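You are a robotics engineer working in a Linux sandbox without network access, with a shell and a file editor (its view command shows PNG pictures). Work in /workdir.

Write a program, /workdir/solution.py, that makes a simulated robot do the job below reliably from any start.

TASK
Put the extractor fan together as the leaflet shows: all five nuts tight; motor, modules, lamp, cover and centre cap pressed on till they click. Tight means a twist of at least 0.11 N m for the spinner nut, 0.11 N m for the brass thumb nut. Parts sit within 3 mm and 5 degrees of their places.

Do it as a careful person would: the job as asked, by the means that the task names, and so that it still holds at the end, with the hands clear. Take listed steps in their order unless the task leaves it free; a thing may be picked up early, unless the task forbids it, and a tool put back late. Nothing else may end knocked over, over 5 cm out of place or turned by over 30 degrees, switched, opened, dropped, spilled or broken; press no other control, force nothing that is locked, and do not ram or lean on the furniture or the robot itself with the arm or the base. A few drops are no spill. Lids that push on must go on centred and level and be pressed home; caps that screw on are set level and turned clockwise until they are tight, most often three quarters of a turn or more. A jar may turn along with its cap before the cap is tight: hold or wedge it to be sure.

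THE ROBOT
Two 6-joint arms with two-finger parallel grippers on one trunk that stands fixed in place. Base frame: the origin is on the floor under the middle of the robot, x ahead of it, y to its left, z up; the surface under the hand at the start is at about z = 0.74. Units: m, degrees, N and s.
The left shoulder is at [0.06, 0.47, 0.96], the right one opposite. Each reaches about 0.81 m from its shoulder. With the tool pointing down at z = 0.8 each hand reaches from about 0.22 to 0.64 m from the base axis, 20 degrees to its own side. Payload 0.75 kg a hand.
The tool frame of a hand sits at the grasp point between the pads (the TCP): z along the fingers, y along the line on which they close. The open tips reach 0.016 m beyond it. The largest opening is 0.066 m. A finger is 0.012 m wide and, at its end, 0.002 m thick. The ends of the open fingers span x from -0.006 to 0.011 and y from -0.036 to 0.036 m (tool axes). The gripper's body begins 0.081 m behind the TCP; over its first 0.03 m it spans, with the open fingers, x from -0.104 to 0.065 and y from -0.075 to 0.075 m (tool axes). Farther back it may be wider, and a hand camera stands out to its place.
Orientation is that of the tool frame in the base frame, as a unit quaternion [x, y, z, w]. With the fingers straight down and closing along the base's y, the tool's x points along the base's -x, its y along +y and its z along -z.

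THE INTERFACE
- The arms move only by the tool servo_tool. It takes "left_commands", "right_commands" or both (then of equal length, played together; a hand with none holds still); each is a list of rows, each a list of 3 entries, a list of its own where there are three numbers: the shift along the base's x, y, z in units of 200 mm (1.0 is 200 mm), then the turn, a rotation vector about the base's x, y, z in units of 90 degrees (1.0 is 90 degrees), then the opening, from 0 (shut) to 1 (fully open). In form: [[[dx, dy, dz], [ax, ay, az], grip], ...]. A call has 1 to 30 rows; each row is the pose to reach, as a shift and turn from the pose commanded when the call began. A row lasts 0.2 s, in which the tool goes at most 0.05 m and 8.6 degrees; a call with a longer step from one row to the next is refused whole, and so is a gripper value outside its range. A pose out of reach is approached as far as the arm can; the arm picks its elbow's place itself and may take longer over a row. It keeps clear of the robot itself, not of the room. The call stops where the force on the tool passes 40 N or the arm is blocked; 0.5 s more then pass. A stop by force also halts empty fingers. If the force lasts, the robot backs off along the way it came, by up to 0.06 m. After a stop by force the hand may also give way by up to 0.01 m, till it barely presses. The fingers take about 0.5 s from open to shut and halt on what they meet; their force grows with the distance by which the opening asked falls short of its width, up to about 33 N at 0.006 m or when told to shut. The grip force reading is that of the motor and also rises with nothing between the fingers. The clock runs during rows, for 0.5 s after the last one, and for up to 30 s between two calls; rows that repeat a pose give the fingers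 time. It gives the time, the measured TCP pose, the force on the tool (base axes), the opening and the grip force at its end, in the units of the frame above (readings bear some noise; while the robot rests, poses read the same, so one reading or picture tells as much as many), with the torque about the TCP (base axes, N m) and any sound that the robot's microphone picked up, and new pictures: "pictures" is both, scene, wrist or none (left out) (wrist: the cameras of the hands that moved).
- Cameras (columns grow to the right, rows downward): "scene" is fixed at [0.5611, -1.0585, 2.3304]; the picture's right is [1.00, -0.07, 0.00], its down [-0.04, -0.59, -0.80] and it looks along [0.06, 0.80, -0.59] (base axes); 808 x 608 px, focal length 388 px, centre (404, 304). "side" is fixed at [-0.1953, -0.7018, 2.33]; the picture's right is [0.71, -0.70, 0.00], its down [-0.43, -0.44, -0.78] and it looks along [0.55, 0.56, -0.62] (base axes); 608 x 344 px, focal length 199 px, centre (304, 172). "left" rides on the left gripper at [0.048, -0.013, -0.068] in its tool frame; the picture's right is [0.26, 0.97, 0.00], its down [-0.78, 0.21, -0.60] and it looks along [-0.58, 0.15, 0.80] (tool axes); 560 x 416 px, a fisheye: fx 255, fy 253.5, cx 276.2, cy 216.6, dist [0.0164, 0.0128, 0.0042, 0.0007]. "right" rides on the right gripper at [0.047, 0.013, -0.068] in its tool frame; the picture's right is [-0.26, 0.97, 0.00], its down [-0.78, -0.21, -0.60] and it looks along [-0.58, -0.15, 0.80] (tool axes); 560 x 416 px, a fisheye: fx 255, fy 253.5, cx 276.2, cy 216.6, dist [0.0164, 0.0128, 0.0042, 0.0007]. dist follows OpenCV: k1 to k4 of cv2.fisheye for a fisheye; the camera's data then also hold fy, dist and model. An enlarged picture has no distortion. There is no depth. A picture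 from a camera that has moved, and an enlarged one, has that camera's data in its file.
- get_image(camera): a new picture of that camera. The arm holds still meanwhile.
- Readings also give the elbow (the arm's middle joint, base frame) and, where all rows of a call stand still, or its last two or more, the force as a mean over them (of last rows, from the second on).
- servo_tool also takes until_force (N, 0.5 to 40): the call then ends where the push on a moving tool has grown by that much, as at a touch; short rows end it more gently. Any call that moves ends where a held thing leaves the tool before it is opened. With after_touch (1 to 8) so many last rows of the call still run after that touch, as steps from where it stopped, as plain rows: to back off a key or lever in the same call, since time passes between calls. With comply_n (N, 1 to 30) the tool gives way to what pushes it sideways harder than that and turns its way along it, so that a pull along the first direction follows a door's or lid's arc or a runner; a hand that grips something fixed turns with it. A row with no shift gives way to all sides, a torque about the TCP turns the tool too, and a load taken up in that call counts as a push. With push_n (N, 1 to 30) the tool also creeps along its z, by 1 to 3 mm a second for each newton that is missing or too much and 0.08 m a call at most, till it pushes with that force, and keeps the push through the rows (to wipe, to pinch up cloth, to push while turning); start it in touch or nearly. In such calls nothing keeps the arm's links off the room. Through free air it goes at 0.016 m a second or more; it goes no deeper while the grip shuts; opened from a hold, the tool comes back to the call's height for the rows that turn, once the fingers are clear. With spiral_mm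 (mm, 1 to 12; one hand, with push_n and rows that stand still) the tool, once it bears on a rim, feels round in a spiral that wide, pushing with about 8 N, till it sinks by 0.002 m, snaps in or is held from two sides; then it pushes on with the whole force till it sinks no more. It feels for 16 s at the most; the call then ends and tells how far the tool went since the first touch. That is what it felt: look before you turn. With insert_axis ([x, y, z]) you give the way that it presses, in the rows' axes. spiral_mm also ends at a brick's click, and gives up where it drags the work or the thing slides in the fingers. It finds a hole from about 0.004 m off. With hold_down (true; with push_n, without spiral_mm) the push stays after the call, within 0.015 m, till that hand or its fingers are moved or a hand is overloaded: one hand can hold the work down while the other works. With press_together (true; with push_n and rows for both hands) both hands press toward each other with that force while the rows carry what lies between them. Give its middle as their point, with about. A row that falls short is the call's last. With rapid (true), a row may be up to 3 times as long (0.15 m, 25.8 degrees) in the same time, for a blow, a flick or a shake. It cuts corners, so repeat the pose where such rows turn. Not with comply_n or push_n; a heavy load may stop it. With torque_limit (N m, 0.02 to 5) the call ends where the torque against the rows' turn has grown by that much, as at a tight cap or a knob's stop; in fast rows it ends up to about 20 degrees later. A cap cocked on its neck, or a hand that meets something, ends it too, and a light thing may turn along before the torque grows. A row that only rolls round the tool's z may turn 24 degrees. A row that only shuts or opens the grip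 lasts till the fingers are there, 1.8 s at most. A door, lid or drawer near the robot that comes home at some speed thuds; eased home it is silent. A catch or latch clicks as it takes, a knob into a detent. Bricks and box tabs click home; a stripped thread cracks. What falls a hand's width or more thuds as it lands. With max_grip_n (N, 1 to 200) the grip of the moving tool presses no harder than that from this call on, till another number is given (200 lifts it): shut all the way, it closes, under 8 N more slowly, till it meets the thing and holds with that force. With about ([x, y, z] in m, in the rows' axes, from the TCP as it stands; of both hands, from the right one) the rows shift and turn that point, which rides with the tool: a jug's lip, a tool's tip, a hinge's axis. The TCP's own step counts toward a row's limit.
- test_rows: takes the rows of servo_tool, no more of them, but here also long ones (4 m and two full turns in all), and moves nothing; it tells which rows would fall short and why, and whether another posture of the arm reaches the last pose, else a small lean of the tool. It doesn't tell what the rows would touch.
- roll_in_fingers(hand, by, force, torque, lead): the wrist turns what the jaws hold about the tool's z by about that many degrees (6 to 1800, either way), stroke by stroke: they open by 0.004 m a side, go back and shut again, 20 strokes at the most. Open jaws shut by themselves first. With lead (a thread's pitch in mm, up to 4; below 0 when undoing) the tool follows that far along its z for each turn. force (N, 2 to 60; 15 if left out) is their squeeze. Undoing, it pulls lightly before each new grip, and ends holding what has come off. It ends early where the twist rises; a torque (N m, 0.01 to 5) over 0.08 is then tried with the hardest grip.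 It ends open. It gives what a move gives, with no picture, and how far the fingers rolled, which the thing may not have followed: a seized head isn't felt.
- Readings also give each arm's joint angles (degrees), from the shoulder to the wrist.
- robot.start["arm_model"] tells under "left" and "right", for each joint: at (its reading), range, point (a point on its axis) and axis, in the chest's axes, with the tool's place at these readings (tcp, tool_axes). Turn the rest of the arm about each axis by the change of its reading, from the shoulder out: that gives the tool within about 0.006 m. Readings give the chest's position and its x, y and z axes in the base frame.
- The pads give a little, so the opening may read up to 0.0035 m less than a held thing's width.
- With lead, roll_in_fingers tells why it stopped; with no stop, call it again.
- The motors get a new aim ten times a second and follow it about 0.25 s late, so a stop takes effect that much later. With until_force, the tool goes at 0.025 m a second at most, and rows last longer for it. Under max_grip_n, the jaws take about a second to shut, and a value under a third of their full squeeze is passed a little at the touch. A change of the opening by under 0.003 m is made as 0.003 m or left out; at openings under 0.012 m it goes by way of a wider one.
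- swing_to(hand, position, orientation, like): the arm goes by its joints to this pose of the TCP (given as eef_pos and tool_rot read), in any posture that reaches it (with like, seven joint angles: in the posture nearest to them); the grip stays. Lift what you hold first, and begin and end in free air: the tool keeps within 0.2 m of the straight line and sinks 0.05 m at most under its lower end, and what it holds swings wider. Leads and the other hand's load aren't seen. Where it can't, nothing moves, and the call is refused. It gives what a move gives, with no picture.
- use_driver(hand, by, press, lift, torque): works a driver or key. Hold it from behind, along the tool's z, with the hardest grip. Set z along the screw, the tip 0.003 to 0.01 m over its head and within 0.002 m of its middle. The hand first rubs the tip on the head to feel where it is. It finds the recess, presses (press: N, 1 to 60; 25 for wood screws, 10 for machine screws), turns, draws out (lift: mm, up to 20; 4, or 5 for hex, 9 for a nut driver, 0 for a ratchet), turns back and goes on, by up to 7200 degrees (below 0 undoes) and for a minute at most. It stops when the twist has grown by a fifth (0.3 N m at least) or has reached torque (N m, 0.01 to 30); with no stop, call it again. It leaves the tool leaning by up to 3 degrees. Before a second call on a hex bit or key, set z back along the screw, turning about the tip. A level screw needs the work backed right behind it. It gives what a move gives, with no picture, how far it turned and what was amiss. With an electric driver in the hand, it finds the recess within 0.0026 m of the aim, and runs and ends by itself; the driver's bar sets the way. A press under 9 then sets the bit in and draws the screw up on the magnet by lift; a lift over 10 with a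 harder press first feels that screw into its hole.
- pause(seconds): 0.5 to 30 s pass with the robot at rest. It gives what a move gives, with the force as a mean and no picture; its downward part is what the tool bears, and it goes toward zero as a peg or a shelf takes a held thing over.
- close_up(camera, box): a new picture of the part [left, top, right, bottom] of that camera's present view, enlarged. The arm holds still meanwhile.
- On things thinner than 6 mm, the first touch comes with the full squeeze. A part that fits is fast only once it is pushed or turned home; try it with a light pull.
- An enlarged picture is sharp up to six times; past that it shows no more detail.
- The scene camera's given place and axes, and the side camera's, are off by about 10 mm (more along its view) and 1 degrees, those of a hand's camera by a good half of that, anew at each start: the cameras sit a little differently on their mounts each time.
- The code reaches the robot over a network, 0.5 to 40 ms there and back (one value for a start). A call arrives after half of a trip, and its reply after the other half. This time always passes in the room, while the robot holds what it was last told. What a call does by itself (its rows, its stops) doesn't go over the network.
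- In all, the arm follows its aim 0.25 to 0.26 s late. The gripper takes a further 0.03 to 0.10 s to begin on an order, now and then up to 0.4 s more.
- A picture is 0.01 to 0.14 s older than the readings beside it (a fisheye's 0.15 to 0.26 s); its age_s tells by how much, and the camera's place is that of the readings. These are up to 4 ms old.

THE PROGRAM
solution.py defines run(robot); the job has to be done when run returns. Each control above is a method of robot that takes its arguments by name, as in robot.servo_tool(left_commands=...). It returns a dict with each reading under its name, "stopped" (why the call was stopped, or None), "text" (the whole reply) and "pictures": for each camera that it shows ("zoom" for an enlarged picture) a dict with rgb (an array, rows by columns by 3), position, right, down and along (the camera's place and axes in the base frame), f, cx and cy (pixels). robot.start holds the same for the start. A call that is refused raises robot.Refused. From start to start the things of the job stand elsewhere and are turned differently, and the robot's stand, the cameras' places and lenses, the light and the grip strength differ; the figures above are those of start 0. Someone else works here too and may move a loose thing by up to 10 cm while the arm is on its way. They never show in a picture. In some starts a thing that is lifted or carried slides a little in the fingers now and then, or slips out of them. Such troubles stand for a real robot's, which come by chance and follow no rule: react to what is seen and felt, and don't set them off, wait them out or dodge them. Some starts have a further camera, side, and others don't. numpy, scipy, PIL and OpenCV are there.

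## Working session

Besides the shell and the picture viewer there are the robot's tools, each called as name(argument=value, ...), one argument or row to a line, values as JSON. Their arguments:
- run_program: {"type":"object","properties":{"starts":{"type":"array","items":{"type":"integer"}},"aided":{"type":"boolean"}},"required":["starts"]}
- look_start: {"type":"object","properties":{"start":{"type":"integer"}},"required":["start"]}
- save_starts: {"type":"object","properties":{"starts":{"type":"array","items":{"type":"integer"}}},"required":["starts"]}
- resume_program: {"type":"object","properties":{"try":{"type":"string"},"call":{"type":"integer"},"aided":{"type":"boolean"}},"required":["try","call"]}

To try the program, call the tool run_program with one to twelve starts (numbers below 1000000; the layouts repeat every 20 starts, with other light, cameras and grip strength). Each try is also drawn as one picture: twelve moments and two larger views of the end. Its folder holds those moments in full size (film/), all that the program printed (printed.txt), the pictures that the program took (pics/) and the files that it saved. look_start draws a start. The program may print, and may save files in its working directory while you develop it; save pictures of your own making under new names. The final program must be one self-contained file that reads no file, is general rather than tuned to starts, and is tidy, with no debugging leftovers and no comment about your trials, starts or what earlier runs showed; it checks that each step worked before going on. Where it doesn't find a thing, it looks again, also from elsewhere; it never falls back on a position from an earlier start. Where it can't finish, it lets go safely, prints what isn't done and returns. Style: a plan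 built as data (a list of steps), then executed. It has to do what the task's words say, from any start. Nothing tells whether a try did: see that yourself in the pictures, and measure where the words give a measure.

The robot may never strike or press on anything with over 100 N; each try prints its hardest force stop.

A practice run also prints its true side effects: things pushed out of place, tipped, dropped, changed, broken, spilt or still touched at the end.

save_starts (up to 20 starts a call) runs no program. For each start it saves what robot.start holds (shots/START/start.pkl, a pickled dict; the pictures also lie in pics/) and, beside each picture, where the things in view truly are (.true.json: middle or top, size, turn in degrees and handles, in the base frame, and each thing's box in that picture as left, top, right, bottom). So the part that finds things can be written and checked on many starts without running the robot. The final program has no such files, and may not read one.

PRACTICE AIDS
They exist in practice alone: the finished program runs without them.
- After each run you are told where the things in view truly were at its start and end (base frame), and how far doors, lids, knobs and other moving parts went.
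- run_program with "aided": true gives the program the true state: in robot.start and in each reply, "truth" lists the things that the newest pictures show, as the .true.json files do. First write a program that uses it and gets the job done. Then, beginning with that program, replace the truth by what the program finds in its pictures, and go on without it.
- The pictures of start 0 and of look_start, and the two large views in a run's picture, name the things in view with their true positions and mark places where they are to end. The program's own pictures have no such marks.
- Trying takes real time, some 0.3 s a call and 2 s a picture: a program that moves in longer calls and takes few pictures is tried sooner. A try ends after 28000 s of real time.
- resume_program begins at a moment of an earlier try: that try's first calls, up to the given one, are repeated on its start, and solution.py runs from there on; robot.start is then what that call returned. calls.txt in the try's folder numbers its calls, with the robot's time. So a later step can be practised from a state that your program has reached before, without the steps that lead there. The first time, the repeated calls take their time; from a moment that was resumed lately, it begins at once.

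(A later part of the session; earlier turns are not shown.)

```bash
cd /workdir; cat src/s1_*.py src/s2_*.py
```

```text
"""Puts the extractor fan together.

The hand cameras are calibrated on the fingers and on the housing. Every thing is found by
matching an edge model of it, is measured again in the fingers and against its place before it
goes in, and is checked there afterwards. Lengths are in mm, angles in radians, and a pose is a
4 x 4 matrix in the base frame unless said otherwise.
"""
from copy import copy
from dataclasses import dataclass
from functools import lru_cache
from itertools import permutations

import cv2
import numpy as np
from scipy.optimize import lsq_linear
from scipy.spatial.transform import Rotation

DEG = np.pi / 180
TABLE = 740.0
BOARD_THICKNESS = 9.0
DECK_FRONT, DECK_TOP = 178.0, 830.0


class Trouble(Exception):
    """An action did not work out; it may be tried again."""


# ---------------------------------------------------------------------------------- geometry

def move(x=0.0, y=0.0, z=0.0):
    """Translation; arrays give a stack of poses."""
    offset = np.stack(np.broadcast_arrays(x, y, z), -1)
    pose = np.tile(np.eye(4), offset.shape[:-1] + (1, 1))
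    pose[..., :3, 3] = offset
    return pose


def turn(axis, angle):
    """Rotation about "x", "y" or "z"; an array gives a stack of poses."""
    i, j = {"x": (1, 2), "y": (2, 0), "z": (0, 1)}[axis]
    pose = np.tile(np.eye(4), np.shape(angle) + (1, 1))
    pose[..., i, i] = pose[..., j, j] = np.cos(angle)
    pose[..., j, i] = np.sin(angle)
    pose[..., i, j] = -np.sin(angle)
    return pose


def from_vector(vector):
    """Pose from a shift and a rotation vector."""
    vector = np.asarray(vector, float)
    pose = move(*np.moveaxis(vector[..., :3], -1, 0))
    pose[..., :3, :3] = Rotation.from_rotvec(vector[..., 3:]).as_matrix()
    return pose


def to_vector(pose):
    return np.concatenate([pose[..., :3, 3], Rotation.from_matrix(pose[..., :3, :3]).as_rotvec()], -1)


inverse = np.linalg.inv


def apply(pose, points):
    return points @ np.swapaxes(pose[..., :3, :3], -1, -2) + pose[..., None, :3, 3]


def unit(vector):
    vector = np.asarray(vector, float)
    return vector / np.maximum(np.linalg.norm(vector, axis=-1, keepdims=True), 1e-12)


def length(vector):
    return np.linalg.norm(vector, axis=-1)


def lean(pose):
    """Angle between a pose's z axis and the vertical."""
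    return np.arccos(np.clip(pose[..., 2, 2], -1, 1))


def heading(pose):
    return np.arctan2(pose[..., 1, 0] - pose[..., 0, 1], pose[..., 0, 0] + pose[..., 1, 1])


def levelled(pose):
    return move(*pose[:3, 3]) @ turn("z", heading(pose))


def on_table(pose):
    return move(pose[0, 3], pose[1, 3], TABLE) @ turn("z", heading(pose))


def wrapped(angle, period=2 * np.pi):
    return (angle + period / 2) % period - period / 2


def around(count, period=2 * np.pi):
    return np.arange(count) * period / count


def compass(count):
    """Level unit vectors all around."""
    return np.c_[np.cos(around(count)), np.sin(around(count)), np.zeros(count)]


def spread(low, high, step):
    """Evenly spaced values from low to high, both included, no farther apart than step."""
    return np.linspace(low, high, int(np.ceil(abs(high - low) / step)) + 1)


def lattice(*axes):
    return np.stack(np.meshgrid(*axes, indexing="ij"), -1).reshape(-1, len(axes))


def products(first, second):
    """Every pose of one stack times every pose of another."""
    return (first.reshape(-1, 1, 4, 4) @ second.reshape(1, -1, 4, 4)).reshape(-1, 4, 4)


DOWN = turn("y", np.pi)


# ------------------------------------------------------------------------------------ shapes

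class Shape:
    """The edges that a thing shows, the solids that hide edges, and points all over its skin."""

    FACES = ((0, 1, 3), (4, 5, 7), (0, 1, 5), (2, 3, 7), (0, 2, 6), (1, 3, 7))
    EDGES = [(i, i | bit) for bit in (1, 2, 4) for i in range(8) if not i & bit]

    def __init__(self, spacing):
        self.spacing = spacing
        self.edges = np.zeros((0, 6))       # point, direction
        self.flanks = np.zeros((0, 5))      # axis x and y, radius, height, slope
        self.planes = np.zeros((0, 6, 4))   # the six faces of each block
        self.tubes = np.zeros((0, 6))       # axis x and y, inner and outer radius, bottom, top
        self.skin = np.zeros((0, 3))

    def _stations(self, span, least):
        count = max(least, int(span / self.spacing))
        return (np.arange(count) + 0.5) / count

    def line(self, start, end):
        start, end = np.array(start, float), np.array(end, float)
        points = start + self._stations(length(end - start), 2)[:, None] * (end - start)
        self.edges = np.r_[self.edges, np.c_[points, np.tile(unit(end - start), (len(points), 1))]]

    def polygon(self, corners):
        for start, end in zip(corners, np.roll(corners, 1, 0)):
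            self.line(start, end)

    def rectangle(self, x, y, width, depth, z):
        self.polygon(np.array([[-1, -1, 0], [1, -1, 0], [1, 1, 0], [-1, 1, 0]]) * [width / 2, depth / 2, 0] + [x, y, z])

    def circle(self, radius, z, x=0.0, y=0.0):
        angle = 2 * np.pi * self._stations(2 * np.pi * radius, 12)
        cos, sin, zero = np.cos(angle), np.sin(angle), 0 * angle
        self.edges = np.r_[self.edges, np.c_[x + radius * cos, y + radius * sin, z + zero, -sin, cos, zero]]

    def flank(self, low, high, x=0.0, y=0.0):
        """The side of a cylinder or cone between two (radius, height) pairs."""
        span = np.subtract(high, low, dtype=float)
        profile = low + self._stations(1.5 * length(span), 2)[:, None] * span
        one = np.ones(len(profile))
        self.flanks = np.r_[self.flanks, np.c_[x * one, y * one, profile, span[0] / span[1] * one]]

    def tube(self, inner, outer, bottom, top, x=0.0, y=0.0):
        """A solid ring, or a solid cylinder if inner is 0."""
        self.tubes = np.r_[self.tubes, [[x, y, inner, outer, bottom, top]]]
        profile = np.r_[lattice(spread(inner, outer, 1.8), [bottom, top]), lattice([outer], spread(bottom, top, 1.8))]
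        angle = around(int(3.5 * outer) + 4)
        radius, z = profile[:, :1], profile[:, 1:] + 0 * angle
        points = np.stack([x + radius * np.cos(angle), y + radius * np.sin(angle), z], -1)
        self.skin = np.r_[self.skin, points.reshape(-1, 3)]

    def block(self, corners, edged=False):
        """A convex solid with eight corners in the order that lattice gives them."""
        corners = np.asarray(corners, float)
        a, b, c = (corners[list(index)] for index in zip(*self.FACES))
        normal = unit(np.cross(b - a, c - a))
        normal *= np.sign(((a - corners.mean(0)) * normal).sum(1))[:, None]
        self.planes = np.r_[self.planes, [np.c_[normal, -(normal * a).sum(1)]]]
        cube = corners.reshape(2, 2, 2, 3)
        steps = [spread(0, 1, self.spacing / max(length(np.diff(cube, axis=k)).max(), 1e-3)) for k in range(3)]
        shares = np.concatenate([lattice(*[[0, 1] if k == face else steps[k] for k in range(3)]) for face in range(3)])
        weights = np.prod(np.abs(1 - lattice([0, 1], [0, 1], [0, 1]) - shares[:, None]), axis=2)
        self.skin = np.r_[self.skin, weights @ corners]
        for i, j in self.EDGES if edged else ():
            self.line(corners[i], corners[j])

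    def box(self, x, y, z, edged=False):
        self.block(lattice(x, y, z), edged)

    def lathe(self, profile, bore=0.0, x=0.0, y=0.0):
        """A turned body whose outer corners are the (radius, height) pairs, from the bottom up."""
        for radius, z in profile:
            self.circle(radius, z, x, y)
        for low, high in zip(profile, profile[1:]):
            if high[1] > low[1]:
                self.tube(bore, min(low[0], high[0]), low[1] - 0.3, high[1] + 0.3, x, y)
            if high[1] - low[1] > 2.1:
                self.flank(low, high, x, y)

    def add(self, other, pose, edged):
        """Takes in another shape that stands upright at a pose; unless edged, it only hides things."""
        def shifted(rows, heights):
            rows = rows.copy()
            rows[:, :2] = rows[:, :2] @ pose[:2, :2].T + pose[:2, 3]
            rows[:, heights] += pose[2, 3]
            return rows

        self.planes = np.r_[self.planes, other.planes @ inverse(pose)]
        self.tubes = np.r_[self.tubes, shifted(other.tubes, [4, 5])]
        self.skin = np.r_[self.skin, apply(pose, other.skin)]
        if edged:
            self.edges = np.r_[self.edges, np.c_[apply(pose, other.edges[:, :3]), other.edges[:, 3:] @ pose[:3, :3].T]]
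            self.flanks = np.r_[self.flanks, shifted(other.flanks, [3])]

    def outline(self, eye):
        """Points and directions of all edges, with the flanks as they show from eye."""
        x, y, radius, z, slope = self.flanks.T
        cosine = (radius + slope * (eye[2] - z)) / np.maximum(np.hypot(eye[0] - x, eye[1] - y), 1e-6)
        found = [self.edges]
        for side in (-1, 1):
            angle = np.arctan2(eye[1] - y, eye[0] - x) + side * np.arccos(np.clip(cosine, -1, 1))
            cos, sin = np.cos(angle), np.sin(angle)
            rows = np.c_[x + radius * cos, y + radius * sin, z, unit(np.c_[slope * cos, slope * sin, 1 + 0 * z])]
            found.append(rows[np.abs(cosine) < 1])
        return np.concatenate(found)

    def hides(self, points, eye, slack=0.35):
        """Which points cannot be seen from eye; the solids count as thinner by slack."""
        ray = eye - points + 1e-7
        hidden = np.zeros(len(points), bool)
        if len(self.planes):
            normals, offsets = self.planes[..., :3].reshape(-1, 3).T, self.planes[..., 3].ravel()
            rate = (ray @ normals).reshape(len(points), len(self.planes), 6)
            crossing = -(points @ normals + offsets + slack).reshape(rate.shape) / rate
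            enter = np.where(rate < 0, crossing, 0).max(2)
            hidden |= (np.maximum(enter, 0) < np.minimum(np.where(rate > 0, crossing, 1).min(2), 1)).any(1)
        if len(self.tubes):
            x, y, inner, outer, bottom, top = self.tubes.T
            dx, dy, dz = ray.T[..., None]
            px, py, pz = points[:, :1] - x, points[:, 1:2] - y, points[:, 2:]
            square = dx * dx + dy * dy
            nearest = -(px * dx + py * dy) / square
            miss = nearest ** 2 - (px * px + py * py) / square
            outside = np.sqrt(np.maximum(miss + (outer - slack) ** 2 / square, 0))
            inside = np.sqrt(np.maximum(miss + (inner + slack) ** 2 * (inner > 0) / square, 0))
            low, high = (bottom + slack - pz) / dz, (top - slack - pz) / dz
            enter = np.maximum(np.maximum(np.minimum(low, high), nearest - outside), 0)
            leave = np.minimum(np.minimum(np.maximum(low, high), nearest + outside), 1)
            hidden |= ((enter < leave) & ((enter < nearest - inside) | (leave > nearest + inside))).any(1)
        return hidden


DUCT_X = -30.0
SOCKET_X = 76.0
PLATE_TOP = 10.0
DUCT_TOP = 64.0
STUDS = [(DUCT_X + x, y) for x in (-58.0, 58.0) for y in (-58.0, 58.0)]


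def housing_shape():
    shape = Shape(2.5)
    shape.box((-108, 108), (-80, 80), (0, PLATE_TOP), edged=True)
    shape.lathe([(53.4, PLATE_TOP), (53.4, DUCT_TOP)], 49.9, DUCT_X)
    shape.circle(49.9, DUCT_TOP, DUCT_X)
    for x, y, inner, outer, top in ((DUCT_X, 0, 20.3, 23.8, 19.7), (SOCKET_X, -58, 7.3, 10.6, 17.3)):
        shape.tube(inner, outer, PLATE_TOP, top, x, y)
        shape.flank((outer, PLATE_TOP), (outer, top), x, y)
        for radius, z in ((inner, top), (outer, top), (inner, PLATE_TOP)):
            shape.circle(radius, z, x, y)
    shape.circle(10.6, PLATE_TOP, SOCKET_X, -58)
    for x, y in STUDS:
        shape.lathe([(6.95, PLATE_TOP), (6.95, DUCT_TOP), (2.5, DUCT_TOP), (2.5, 77.5)], 0, x, y)
    top = 17.7
    for z in (PLATE_TOP, top):
        for y, width, depth in ((20, 34.6, 91.8), (42, 23.4, 35.3), (-8, 23.4, 23.4)):
            shape.rectangle(SOCKET_X, y, width, depth, z)
    for y in ((-25.9, -19.7), (3.7, 24.35), (59.65, 65.9)):
        shape.box((SOCKET_X - 17.3, SOCKET_X + 17.3), y, (PLATE_TOP - 1, top))
    for x in ((-17.3, -11.7), (11.7, 17.3)):
        shape.box(np.add(x, SOCKET_X), (-25.9, 65.9), (PLATE_TOP - 1, top))
    return shape


def turned_shape(profile, bore=0.0, rims=()):
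    shape = Shape(1.2)
    shape.lathe(profile, bore)
    for radius, z in rims:
        shape.circle(radius, z)
    return shape


def spinner_shape():
    shape = turned_shape([(12, 0.3), (12, 10.8)], rims=[(4, 0)])
    dome = [(12, 10.8), (11.3, 12.9), (10, 14.8), (8.3, 16.2), (6.3, 17.2), (3, 17.9)]
    for low, high in zip(dome, dome[1:]):
        shape.tube(0, high[0], low[1] - 0.3, high[1])
        shape.flank(low, high)
    return shape


def module_shape(depth):
    shape = Shape(1.5)
    shape.box((-10.9, 10.9), (-depth / 2, depth / 2), (0.1, 27.8), edged=True)
    shape.tube(0, 5, 27, 29.6)
    shape.circle(5, 29.6)
    return shape


def cover_shape():
    shape = Shape(2.0)
    shape.box((-21, 21), (-49.5, 49.5), (0, 35.7), edged=True)
    return shape


def impeller_shape():
    shape = turned_shape([(17, 0), (17, 24)], 3.35, [(3.35, 24), (3.35, 0)])
    for angle in around(5):
        blade = turn("z", angle) @ move(z=9.2) @ turn("x", 23.5 * DEG)
        for side in (-1, 1):
            shape.line(*apply(blade, np.array([[17, 7.4 * side, 0], [38, 13.3 * side, 0]])))
        shape.line(*apply(blade, np.array([[44.1, -8, 0], [44.1, 8, 0]])))
        corners = np.r_[lattice([15], [-6.5, 6.5], [-2, 0]), lattice([44], [-13, 13], [-2, 0])]
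        shape.block(apply(blade, corners))
    return shape


def grille_shape():
    shape = Shape(2.0)
    shape.lathe([(21.05, 3.5), (21.05, 22.8)], 15.9)
    shape.tube(15.9, 56.6, 0, 3)
    for radius, z in ((15.9, 22.3), (32, 3.5), (42.65, 3.5), (53, 3.5), (56.65, 3.5)):
        shape.circle(radius, z)
    for angle in around(4) + np.pi / 4:
        x, y, _ = apply(turn("z", angle), np.array([[82.0, 0, 0]]))[0]
        shape.tube(3.1, 9, 0, 4, x, y)
        for radius, z in ((9, 4), (3.1, 4), (9, 0)):
            shape.circle(radius, z, x, y)
        shape.block(apply(turn("z", angle), lattice([55, 75], [-5, 5], [0, 4])))
        for side in (-5, 5):
            shape.line(*apply(turn("z", angle), np.array([[58, side, 4], [73, side, 4]])))
    return shape


def board_shape():
    shape = Shape(4.0)
    shape.box((-135, 135), (-150, 150), (0, BOARD_THICKNESS), edged=True)
    shape.rectangle(0, 0, 264, 294, BOARD_THICKNESS)
    return shape


def leaflet_shape():
    shape = Shape(5.0)
    shape.block(np.r_[lattice([-96, 96], [-210, 210], [0]), lattice([57, 60], [-210, 210], [265])])
    shape.polygon(np.array([[-96, -210, 0], [-96, 210, 0], [57, 210, 265], [57, -210, 265]]))
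    return shape


def room_shape(foot, top):
    """Room that is left for things that have not been seen yet."""
    shape = Shape(8.0)
    shape.block(np.r_[lattice(*foot), lattice(*top)])
    return shape


FINGERTIP = 16.0


def finger_wedge(opening, side):
    tip = lattice([FINGERTIP], [-1.4, 8.0], [0, 1.65])
    root = lattice([-25], [-15.8, 16.7], [4.1, 18.7])
    return (np.r_[tip, root][:, [1, 2, 0]] + [0, opening / 2, 0]) * [1, side, 1]


@lru_cache(maxsize=None)
def fingers_shape(opening):
    """Both fingers in the tool frame."""
    shape = Shape(2.0)
    for side in (-1, 1):
        wedge = finger_wedge(opening, side)
        shape.block(wedge)
        for i, j in Shape.EDGES:
            if i < 4:
                shape.line(wedge[i], wedge[j])
        rows = [wedge[4:]] + [lattice([-width, width], side * (opening / 2 + np.array([4, 36])), [z])
                              for width, z in ((20, -42), (22, -81))]
        for near, far in zip(rows, rows[1:]):
            shape.block(np.r_[near, far])
    return shape


HOUSING = housing_shape()
BOARD = board_shape()
LEAFLET = leaflet_shape()
ROOM_FOR_PARTS = room_shape(([230, 640], [-650, 650], [0]), ([230, 640], [-650, 650], [80]))
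ROOM_FOR_LEAFLET = room_shape(([560, 820], [-400, 450], [0]), ([690, 820], [-400, 450], [270]))



# A paint is a list of boxes in (log red/green, log blue/green, log brightness), less those of the grey mats.
BLUE = (((-1.0, 0.05, -3), (-0.18, 0.5, 2)),)
GREEN = (((-1.2, -0.9, -3), (-0.15, -0.15, 2)),)
RED = (((0.7, -0.45, -3), (3.0, 0.3, 2)),)
ORANGE = (((0.24, -1.5, -3), (0.9, -0.42, 2)),)
BRASS = (((0.04, -1.5, -3), (0.42, -0.39, 2)),)
SHINING_BRASS = BRASS + (((-0.02, -0.4, 0.42), (0.16, 0.02, 2)),)
BLACK = (((-0.1, -0.2, -3), (0.22, 0.1, -0.28)),)
SHINING_BLACK = (((-0.1, -0.2, -3), (0.22, 0.1, -0.12)), ((0.025, -0.1, -0.12), (0.14, 0.05, 0.12)))
WHITE = (((-0.01, -0.13, 0.17), (0.13, 0.04, 2)),)
GREY = WHITE + (((0.025, -0.1, -0.8), (0.11, 0.04, 2)),)

UPRIGHT, LYING, UPSIDE_DOWN = 0.0, np.pi / 2, np.pi


@dataclass(eq=False)
class Kind:
    """One sort of part. Its frame has z up and the origin under its middle when it is the right way up."""
    name: str
    shape: Shape
    symmetry: int       # how many headings look alike; 0 for a round part
    widths: tuple       # across x and across y, where the fingers may hold it
    tips: float         # height of the fingertips on it
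    waist: float        # height of the middle of the sides that the fingers may hold
    rests: tuple        # the leans at which it can come to rest
    coats: tuple        # paint, between which heights, and the share of it that has to show
    mark: tuple = None  # a ring that only one end has: radius, height, and how far off the radius may be

    def __post_init__(self):
        skin = self.shape.skin
        self.height = skin[:, 2].max()
        self.radius = length(skin[:, :2]).max()
        self.core = np.ptp(skin[:, :2], axis=0).min() / 2
        self.hull = skin[np.unique(np.round(skin / max(3, self.radius / 8)), axis=0, return_index=True)[1]]
        self.spins = turn("z", around(self.symmetry or 24))
        self.patches = [skin[(skin[:, 2] >= low) & (skin[:, 2] <= high)] for _, low, high, _ in self.coats]
        self.patches = [points[::len(points) // 300 + 1] for points in self.patches]

    def middle(self, pose):
        return (pose @ move(z=self.waist))[..., :3, 3]

    def flipped(self, pose):
        return pose @ move(z=2 * self.waist) @ turn("x", np.pi)


ANY_WAY = (UPRIGHT, LYING, UPSIDE_DOWN)
BRASS_COATS = ((BRASS, -1, 15, 0.1), (SHINING_BRASS, -1, 15, 0.75))
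MOTOR = Kind("motor", turned_shape([(20, 1.5), (20, 16), (20, 24), (20, 28.5), (18.5, 30), (6, 30), (6, 31), (3, 31),
                                    (3, 62), (2, 63)]),
             0, (40, 40), 15, 16, (UPRIGHT, LYING), ((GREY + ORANGE, 1, 31, 0.7),))
IMPELLER = Kind("impeller", impeller_shape(), 5, (34, 34), 14.5, 12, (UPRIGHT,), ((BLUE, -1, 25, 0.7),))
SPINNER = Kind("spinner nut", spinner_shape(), 0, (24, 24), 3.5, 6, ANY_WAY,
               ((BLACK, -1, 19, 0.1), (SHINING_BLACK, -1, 19, 0.75)), (4, 0, 1.5))
LAMP = Kind("lamp", turned_shape([(7, 0.3), (7, 12), (7, 22), (5, 24)]),
            0, (14, 14), 11, 12, (UPRIGHT, LYING), ((RED, 13, 25, 0.7),))
SENSOR = Kind("humidity sensor", module_shape(21.8), 4, (22, 22), 13, 14, ANY_WAY, ((ORANGE, -1, 26, 0.75),), (5, 29.6, 0.9))
TIMER = Kind("timer", module_shape(33.8), 2, (22, 34), 13, 14, ANY_WAY, ((GREEN, -1, 26, 0.75),), (5, 29.6, 0.9))
COVER = Kind("terminal cover", cover_shape(), 2, (42, None), 20, 18, (UPRIGHT,), ((GREY, -1, 36, 0.7),))
GRILLE = Kind("grille", grille_shape(), 4, (42, 42), 9, 12, (UPRIGHT,), ((WHITE, 2, 24, 0.35),))
NUT = Kind("thumb nut", turned_shape([(9.45, 0), (10, 0.55), (10, 11.45), (9.45, 12)], 2.95, [(2.95, 12), (4, 0)]),
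           0, (20, 20), 4, 6, ANY_WAY, BRASS_COATS, (4, 0, 0.45))
CAP = Kind("centre cap", turned_shape([(15.7, 0), (15.7, 5.4), (21, 5.6), (21, 12), (19, 14)]),
           0, (42, 42), 7, 9, ANY_WAY, BRASS_COATS)
```

```bash
cd /workdir; cat src/s3_*.py src/s4_*.py
```

```text
# ------------------------------------------------------------------------------------ vision

class View:
    """An enlarged picture of a hand camera, with the camera's pose and what blocks its sight."""

    def __init__(self, picture, pose, screens, neutral):
        self.focal = float(picture["f"])
        self.centre = np.array([picture["cx"], picture["cy"]]) - 0.5
        self.rgb = np.ascontiguousarray(picture["rgb"][..., :3])
        self.size = np.array(self.rgb.shape[1::-1])
        self.pose = pose
        self.screens = screens
        self.neutral = neutral
        self._develop(self.rgb)

    def _develop(self, rgb):
        self.lab = cv2.GaussianBlur(cv2.cvtColor(rgb.astype(np.float32) / 255, cv2.COLOR_RGB2Lab), (0, 0), 0.9)
        self._fields, self._paints = {}, {}

    def without_print(self):
        """The same view with small dark marks wiped out."""
        view = copy(self)
        view._develop(cv2.medianBlur(cv2.morphologyEx(self.rgb, cv2.MORPH_CLOSE, np.ones((9, 9))), 9))
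        return view

    def pixels(self, points):
        """Pixels of points given in the camera's frame."""
        return self.centre + self.focal * points[..., :2] / np.maximum(points[..., 2:], 1.0)

    def project(self, points):
        return self.pixels(apply(inverse(self.pose), points))

    def shows(self, points):
        """Which points lie in the picture and behind none of its screens."""
        pixels = self.project(points)
        seen = ((pixels > 3) & (pixels < self.size - 4)).all(1)
        for shape, pose in self.screens:
            local = inverse(pose)
            seen[seen] = ~shape.hides(apply(local, points[seen]), (local @ self.pose)[:3, 3], slack=-0.5)
        return seen

    def edges(self, shape, pose, screened=True):
        """The edge points of a shape that can be seen: in its own frame, as pixels, and their normals."""
        relative = inverse(self.pose) @ pose
        eye = inverse(relative)[:3, 3]
        outline = shape.outline(eye)
        outline = outline[~shape.hides(outline[:, :3], eye)]
        if screened:
            outline = outline[self.shows(apply(pose, outline[:, :3]))]
        pixels = self.pixels(apply(relative, outline[:, :3]))
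        along = unit(self.pixels(apply(relative, outline[:, :3] + 0.05 * outline[:, 3:])) - pixels)
        return outline[:, :3], pixels, along[:, ::-1] * [-1, 1]

    def seek(self, pixels, normals, reach):
        """Distance along each normal to the likeliest edge in the picture, and its strength from 0 to 1."""
        step = max(0.5, reach / 16)
        offsets = np.arange(-np.ceil(reach / step) - 2, np.ceil(reach / step) + 3) * step
        profile = 0
        for aside in (-2, -1, 0, 1, 2):
            at = (pixels + aside * normals[:, ::-1] * [1, -1])[:, None] + offsets[:, None] * normals[:, None]
            profile += cv2.remap(self.lab, at.astype(np.float32), None, cv2.INTER_LINEAR, borderMode=cv2.BORDER_REPLICATE)
        slope = length(profile[:, 2:] - profile[:, :-2]) / 5
        before, middle, after = slope[:, :-2], slope[:, 1:-1], slope[:, 2:]
        strength = ((middle >= before) & (middle > after) & (middle > 0.5)) * (middle / (middle + 2)) ** 2
        best = (np.arange(len(pixels)), (strength * np.exp(-1.4 * (offsets[2:-2] / reach) ** 2)).argmax(1))
        peak = (before - after)[best] / np.minimum(2 * (before + after - 2 * middle)[best], -1e-6)
        return offsets[2:-2][best[1]] + step * np.clip(peak, -0.5, 0.5), strength[best]

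    def field(self, level):
        """Edge directions as doubled-angle vectors, on a grid 2 ** level times coarser and with an empty rim."""
        if level not in self._fields:
            lab = self.lab
            for _ in range(level):
                lab = cv2.pyrDown(lab)
            gx, gy = cv2.Sobel(lab, cv2.CV_32F, 1, 0) / 8, cv2.Sobel(lab, cv2.CV_32F, 0, 1) / 8
            field = np.dstack([(gx * gx - gy * gy).sum(2), 2 * (gx * gy).sum(2)])
            field = cv2.GaussianBlur(field / (length(field)[..., None] + 4), (0, 0), 1.0)
            field[[0, -1]] = field[:, [0, -1]] = 0
            self._fields[level] = field
        return self._fields[level]

    def tones(self):
        """The picture in the terms that paints are given in."""
        red, green, blue = np.moveaxis(np.log(cv2.GaussianBlur(self.rgb.astype(np.float32), (0, 0), 1.0) + 6), -1, 0)
        return np.dstack([red - green, blue - green, (red + green + blue) / 3]) - np.float32(self.neutral)

    def sample(self, image, points):
        columns, rows = np.clip(np.rint(self.project(points)).astype(int), 0, self.size - 1).T
        return image[rows, columns]

    def painted(self, paint, points):
        """Which points fall on a pixel of a paint."""
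        if paint not in self._paints:
            tones = self.tones()
            self._paints[paint] = np.any([cv2.inRange(tones, low, high) for low, high in paint], axis=0)
        return self.sample(self._paints[paint], points)

    def scale(self, point):
        """Pixels per mm at a point."""
        return self.focal / max((inverse(self.pose) @ np.r_[point, 1])[2], 20.0)


@dataclass
class Match:
    """A fitted pose, the share of its edges that the pictures show, and how sharply they fix it."""
    pose: np.ndarray
    score: float
    information: np.ndarray


def sweep(view, shape, poses, offsets, step, keep, samples=90, peaks=1, screened=False):
    """The best few of all poses, each shifted by all offsets (step apart), by a rough comparison of edges."""
    level = int(np.clip(round(np.log2(step * view.scale(poses[0][:3, 3]) / 1.7)), 0, 4))
    field = view.field(level)
    height, width = field.shape[:2]
    field = field.reshape(-1, 2)
    to_camera = inverse(view.pose)
    shifts = (offsets @ to_camera[:3, :3].T).astype(np.float32)
    focal, (cx, cy) = np.float32(view.focal / 2 ** level), (view.centre / 2 ** level + 0.5).astype(np.float32)
    found = []
    for pose in poses:
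        points, _, normals = view.edges(shape, pose, screened)
        if len(points) < 6:
            continue
        some = spread(0, len(points) - 1, max(1, len(points) / samples)).astype(int)
        x, y, z = apply(to_camera @ pose, points[some]).astype(np.float32).T[:, None] + shifts.T[..., None]
        zoom = focal / np.maximum(z, 20)
        cells = np.clip(y * zoom + cy, 0, height - 1).astype(np.int32) * width
        cells += np.clip(x * zoom + cx, 0, width - 1).astype(np.int32)
        nx, ny = normals[some].T
        wanted = np.c_[nx * nx - ny * ny, 2 * nx * ny].astype(np.float32).ravel()
        scores = field.take(cells, 0).reshape(len(shifts), -1) @ wanted / len(some)
        for _ in range(peaks):
            best = offsets[scores.argmax()]
            found.append((scores.max(), move(*best) @ pose))
            scores[length(offsets - best) < 2.3 * step] = -1
    return [pose for _, pose in sorted(found, key=lambda entry: -entry[0])[:keep]] or [poses[0]]


def fit(views, shape, pose, reach, prior=None):
    """Pulls a shape onto the edges within reach (mm).

    A prior is a pose and six spreads, which hold in its own frame or in a frame that is given third.
    """
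    damping = np.diag([0.02] * 3 + [10.0] * 3)
    widest = max(view.scale(pose[:3, 3]) for view in views) * reach
    ranges = [widest * 0.7 ** k for k in range(20) if widest * 0.7 ** k > 2.5] + [2.5, 2.0]
    for pixels_off in ranges:
        rows = []
        for view in views:
            points, pixels, normals = view.edges(shape, pose)
            if len(points) < 6:
                continue
            offset, strength = view.seek(pixels, normals, pixels_off)
            relative = inverse(view.pose) @ pose
            depth = apply(relative, points)[:, 2:]
            slope = np.c_[view.focal * normals, -((pixels - view.centre) * normals).sum(1)] / depth @ relative[:3, :3]
            rows.append(np.c_[slope, np.cross(points, slope), offset, strength])
        if not rows:
            return Match(pose, 0.0, damping)
        rows = np.concatenate(rows)
        jacobian, offset, strength = rows[:, :6], rows[:, 6], rows[:, 7]
        stiffness, pull = np.zeros((6, 6)), np.zeros(6)
        if prior is not None:
            frame = inverse(prior[2]) @ prior[0] if len(prior) > 2 else np.eye(4)
            lever = np.cross(frame[:3, 3], frame[:3, :3].T).T
            scaled = np.block([[frame[:3, :3], lever], [np.zeros((3, 3)), frame[:3, :3]]]) / np.array(prior[1])[:, None]
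            stiffness = scaled.T @ scaled
            pull = stiffness @ to_vector(inverse(pose) @ prior[0])
        change = np.zeros(6)
        for _ in range(4):
            weight = strength / (1 + ((offset - jacobian @ change) / (0.28 * pixels_off)) ** 2)
            information = jacobian.T @ (jacobian * weight[:, None])
            change = np.linalg.solve(information + stiffness + damping, jacobian.T @ (weight * offset) + pull)
        pose = pose @ from_vector(change)
    agreement = np.sqrt(strength) * np.exp(-0.5 * (offset - jacobian @ change) ** 2)
    return Match(pose, agreement.sum() / max(len(agreement), 30), information)


def best_fit(views, shape, poses, reach, prior=None):
    return max((fit(views, shape, pose, reach, prior) for pose in poses), key=lambda match: match.score)


def jiggle(views, shape, match, distance, enough, prior=None):
    """Shakes a poor match out of a fit to the wrong edges."""
    for offset in np.r_[np.eye(3), -np.eye(3)] * distance:
        if match.score < enough:
            match = max(match, fit(views, shape, move(*offset) @ match.pose, distance, prior), key=lambda m: m.score)
    return match


def disc(radius, step, heights=(0.0,)):
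    """Offsets that fill a level circle."""
    side = np.arange(-(radius // step), radius // step + 1) * step
    offsets = lattice(side, side, heights)
    return offsets[length(offsets[:, :2]) <= radius + 1e-6]


# -------------------------------------------------------------------------------------- arms

UPPER_ARM, ELBOW_SET, FOREARM, HAND = 300.0, 60.0, 300.0, 199.8
JOINT_LOW = np.array([-120, -80, 30, -150, 16, -168]) * DEG
JOINT_HIGH = np.array([120, 66, 160, 150, 121, 168]) * DEG
WIDEST = 66.0


def forward(joints):
    """Pose of the tool in the shoulder's frame."""
    waist, shoulder, elbow, forearm, wrist, roll = np.moveaxis(joints, -1, 0)
    return (turn("z", waist) @ turn("y", shoulder) @ move(ELBOW_SET, 0, UPPER_ARM) @ turn("y", elbow)
            @ move(z=FOREARM) @ turn("z", forearm) @ turn("y", wrist) @ turn("z", roll) @ move(z=HAND))


def backward(pose):
    """Joint angles for a tool pose in the shoulder's frame; out of reach gives a straight elbow."""
    x, y, z = np.moveaxis(pose[..., :3, 3] - HAND * pose[..., :3, 2], -1, 0)
    upper, skew = np.hypot(UPPER_ARM, ELBOW_SET), np.arctan2(ELBOW_SET, UPPER_ARM)
    bend = np.arccos(np.clip((x * x + y * y + z * z - upper ** 2 - FOREARM ** 2) / (2 * upper * FOREARM), -1, 1))
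    slant = np.arctan2(np.hypot(x, y), z) - np.arctan2(FOREARM * np.sin(bend), upper + FOREARM * np.cos(bend))
    waist = np.arctan2(y, x)
    hand = turn("y", -slant - bend) @ turn("z", -waist) @ pose
    return np.stack([waist, slant - skew, bend + skew, np.arctan2(hand[..., 1, 2], hand[..., 0, 2]),
                     lean(hand), np.arctan2(hand[..., 2, 1], -hand[..., 2, 0])], -1)


def strain(joints):
    """How awkward a posture is: 0 well inside the joints' ranges, infinite outside them."""
    room = np.minimum(joints - JOINT_LOW, JOINT_HIGH - joints) / DEG
    return np.where(room.min(-1) < 0, np.inf, np.square(np.clip(1 - room / 20, 0, 1)).sum(-1))


class Arm:
    """One arm with its gripper and camera; all poses are true ones, as far as they are calibrated."""

    SAG = np.array([0, -1.2, -0.45, 0, 0, 0]) * DEG
    PLAY = np.array([0.1, 0.85, 0.45, 0.08, 0.08, 0.08]) * DEG
    SOFTNESS = np.array([6, 1, 1.15, 3, 6, 0])

    def __init__(self, link, name):
        self.link, self.name = link, name
        self.side = 1 if name == "left" else -1
        start = link.readings
        self.shoulder = move(*1000 * np.add(start["arm_model"][name]["point"][1], start["chest position"]))
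        picture = start["pictures"][name]
        self.lens = np.array([picture["f"], picture["cx"], picture["cy"]])
        self.frame = np.array(picture["rgb"].shape[1::-1])
        camera = move(*1000 * np.array(picture["position"]))
        axes = np.array([picture["right"], picture["down"], picture["along"]]).T
        camera[:3, :3] = Rotation.from_matrix(axes).as_matrix()
        self.given_mount = inverse(self.read_pose()) @ camera
        self.errors = np.zeros(18)      # joint offsets, error of the shoulder's pose, error of the camera's mount
        self.sag = self.SAG.copy()      # command minus angle of each joint, in the middle of its play
        self.trend = np.zeros(6)        # the way that each joint moved last
        self.aim = self.joints() + self.sag
        self.neutral = np.zeros(3)      # the mats' colour in this camera
        self.grip = WIDEST
        self.load = None                # the part in the fingers and its pose in the tool frame

    def reading(self, name):
        return self.link.readings[f"{self.name}_{name}"]

    def read_pose(self):
        pose = move(*1000 * np.array(self.reading("eef_pos")))
        pose[:3, :3] = Rotation.from_quat(self.reading("tool_rot")).as_matrix()
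        return pose

    def joints(self):
        return backward(inverse(self.shoulder) @ self.read_pose())

    def width(self):
        return 1000 * self.reading("grip_width")

    def push(self):
        """The upward force on the tool, with the joints' friction in it."""
        return self.reading("wrist_force")[2]

    def touch_force(self):
        """The reading that will tell of a touch from below, judged while the hand is still free."""
        return np.clip(self.push(), 3.5, 8.0) + 6.0

    def tool(self, joints=None, errors=None):
        joints = self.joints() if joints is None else joints
        errors = self.errors if errors is None else errors
        return self.shoulder @ from_vector(errors[6:12]) @ forward(joints + errors[:6])

    def mount(self, errors=None):
        return self.given_mount @ from_vector((self.errors if errors is None else errors)[12:])

    def solve(self, poses):
        return backward(inverse(self.shoulder @ from_vector(self.errors[6:12])) @ poses) - self.errors[:6]

    def straight(self, start, end, step):
        """Joint angles along a straight line of the tool, without its start."""
        twist = to_vector(inverse(start) @ end)
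        shares = np.linspace(0, 1, int(max(length(twist[:3]) / step, length(twist[3:]) / (4 * DEG))) + 2)[1:]
        return self.solve(start @ from_vector(shares[:, None] * twist))

    def follow(self, path, rest=2):
        """Drives through joint angles, leading each joint by its sag and its play."""
        aims = []
        for joints, change in zip(path, np.diff(np.r_[[self.joints()], path], axis=0)):
            self.trend = np.where(np.abs(change) > 0.03 * DEG, np.sign(change), self.trend)
            aims.append(joints + self.sag + self.trend * self.PLAY)
        self._send(aims, rest)
        self.sag = np.clip(self.aim - self.joints() - self.trend * self.PLAY, self.SAG - 1.2 * DEG, self.SAG + 1.2 * DEG)

    def nudge(self, wanted, tip):
        """A small shift and turn of a point of the hand, which reverses neither shoulder nor elbow for their wide play."""
        joints = self.joints()
        here, moved = self.tool(joints) @ tip, self.tool(joints + 1e-5 * np.eye(6)) @ tip
        slope = np.c_[moved[:, :3, 3] - here[:3, 3], to_vector(moved @ inverse(here))[:, 3:]].T / 1e-5
        weight = 1 / np.array([0.1, 0.1, 0.3, 1.5 * DEG, 1.5 * DEG, 0.5 * DEG])
        change = lsq_linear(np.r_[slope * weight[:, None], np.eye(6) / (2 * DEG)], np.r_[wanted * weight, np.zeros(6)],
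                            ([-1, 0, 0, -1, -1, -1], 1), method="bvls").x
        trend = np.where(np.abs(change) > 0.03 * DEG, np.sign(change), self.trend)
        play, self.trend = (trend - self.trend) * self.PLAY * [1, 0.5, 0.5, 1, 1, 1], trend
        self._send([self.aim + change + play], 1)

    def _yielding(self):
        """How the joints give way when the hand is pushed up by 1 mm; as a lead it pushes with no sideways part."""
        joints = self.joints()
        levers = (self.tool(joints + 1e-5 * np.eye(6)) - self.tool(joints))[:, 2, 3] / 1e-5
        return self.SOFTNESS * levers / (self.SOFTNESS @ np.square(levers))

    def bear_down(self, depth):
        """Pushes harder on what the hand rests on, by lowering its command."""
        self._send([self.aim - depth * self._yielding()], 1)

    def relax(self, push=0.0):
        """Commands the angles that the joints have, with no lead for their play, so that only a push is left."""
        self.trend = np.zeros(6)
        self._send([self.joints() + self.sag - push * self._yielding()], 1)

    def roll(self, angle, step=None, torque=None):
        """Turns the last joint to an angle, or until a torque is met."""
        rolls = spread(self.aim[5], angle, step)[1:] if step else [angle]
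        self._send([np.r_[self.aim[:5], roll] for roll in rolls], 0, **({"torque_limit": torque} if torque else {}))

    def feel_round(self, force, radius):
        """Pushes down and feels round in a spiral for the way in."""
        row = [[0, 0, 0], [0, 0, 0], self.grip / WIDEST]
        self.link.call("servo_tool", **{f"{self.name}_commands": [row] * 3}, push_n=force, spiral_mm=radius,
                       insert_axis=[0, 0, -1])
        self.reset_aim()

    def reset_aim(self):
        """Commands the pose that holds the arm where it is, so that the commanded pose is known again."""
        self.aim, self.trend = self.joints() + self.sag, np.zeros(6)
        pose = self.shoulder @ forward(self.aim)
        self.link.call("swing_to", hand=self.name, position=(pose[:3, 3] / 1000).tolist(),
                       orientation=Rotation.from_matrix(pose[:3, :3]).as_quat().tolist(), like=self.reading("joint angles"))

    def _send(self, aims, rest, **options):
        steps = []
        for start, end in zip([self.aim] + aims, aims):
            ends = forward(np.array([start, end]))
            twist = to_vector(inverse(ends[0]) @ ends[1])
            only_roll = np.allclose(start[:5], end[:5], rtol=0, atol=1e-9)
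            count = int(abs(end[5] - start[5]) / (22 * DEG) if only_roll
                        else max(length(twist[:3]) / 44, length(twist[3:]) / (7.6 * DEG))) + 1
            steps += list(np.linspace(start, end, count + 1)[1:])
        steps += steps[-1:] * rest
        for batch in np.array_split(steps, int(np.ceil(len(steps) / 30))):
            origin, poses = forward(self.aim), forward(batch)
            shifts = (poses[:, :3, 3] - origin[:3, 3]) / 200
            turns = to_vector(poses @ inverse(origin))[:, 3:] / (90 * DEG)
            rows = [[a.tolist(), b.tolist(), self.grip / WIDEST] for a, b in zip(shifts, turns)]
            reply = self.link.call("servo_tool", **{f"{self.name}_commands": rows}, **options)
            self.aim = batch[-1]
            if reply["stopped"] or "out of reach" in reply["text"]:
                self.reset_aim()
                raise Trouble(f"the {self.name} hand stopped: {reply['stopped'] or 'out of reach'}")

    def set_grip(self, width, rest=2):
        self.grip = float(np.clip(width, 0, WIDEST))
        self._send([self.aim], rest)

    def look(self, point, radius):
        """A view that takes in a ball around a point."""
        tool = self.tool()
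        camera = tool @ self.mount()
        x, y, z = (inverse(camera) @ np.r_[point, 1])[:3]
        focal, centre = self.lens[0], self.lens[1:]
        middle = centre + unit([x, y]) * focal * np.arctan2(np.hypot(x, y), z)
        half = np.clip(focal * np.arctan2(radius, length([x, y, z])), 36, 170)
        middle = np.clip(middle, half, self.frame - half)
        reply = self.link.call("close_up", camera=self.name, box=np.r_[middle - half, middle + half].tolist())
        return View(reply["pictures"]["zoom"], camera, [(fingers_shape(round(self.width())), tool)], self.neutral)


class Link:
    """The calls to the robot, with its latest readings."""

    def __init__(self, robot):
        self.robot = robot
        self.readings = dict(robot.start)
        self.clicks = 0

    def call(self, name, **arguments):
        try:
            reply = getattr(self.robot, name)(**arguments)
        except self.robot.Refused as refusal:
            raise Trouble(f"{name} was refused: {refusal}") from refusal
        self.readings.update({key: value for key, value in reply.items() if key != "pictures"})
        self.clicks += any(sound in str(reply.get("heard")) for sound in ("snap", "click"))
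        return reply
```

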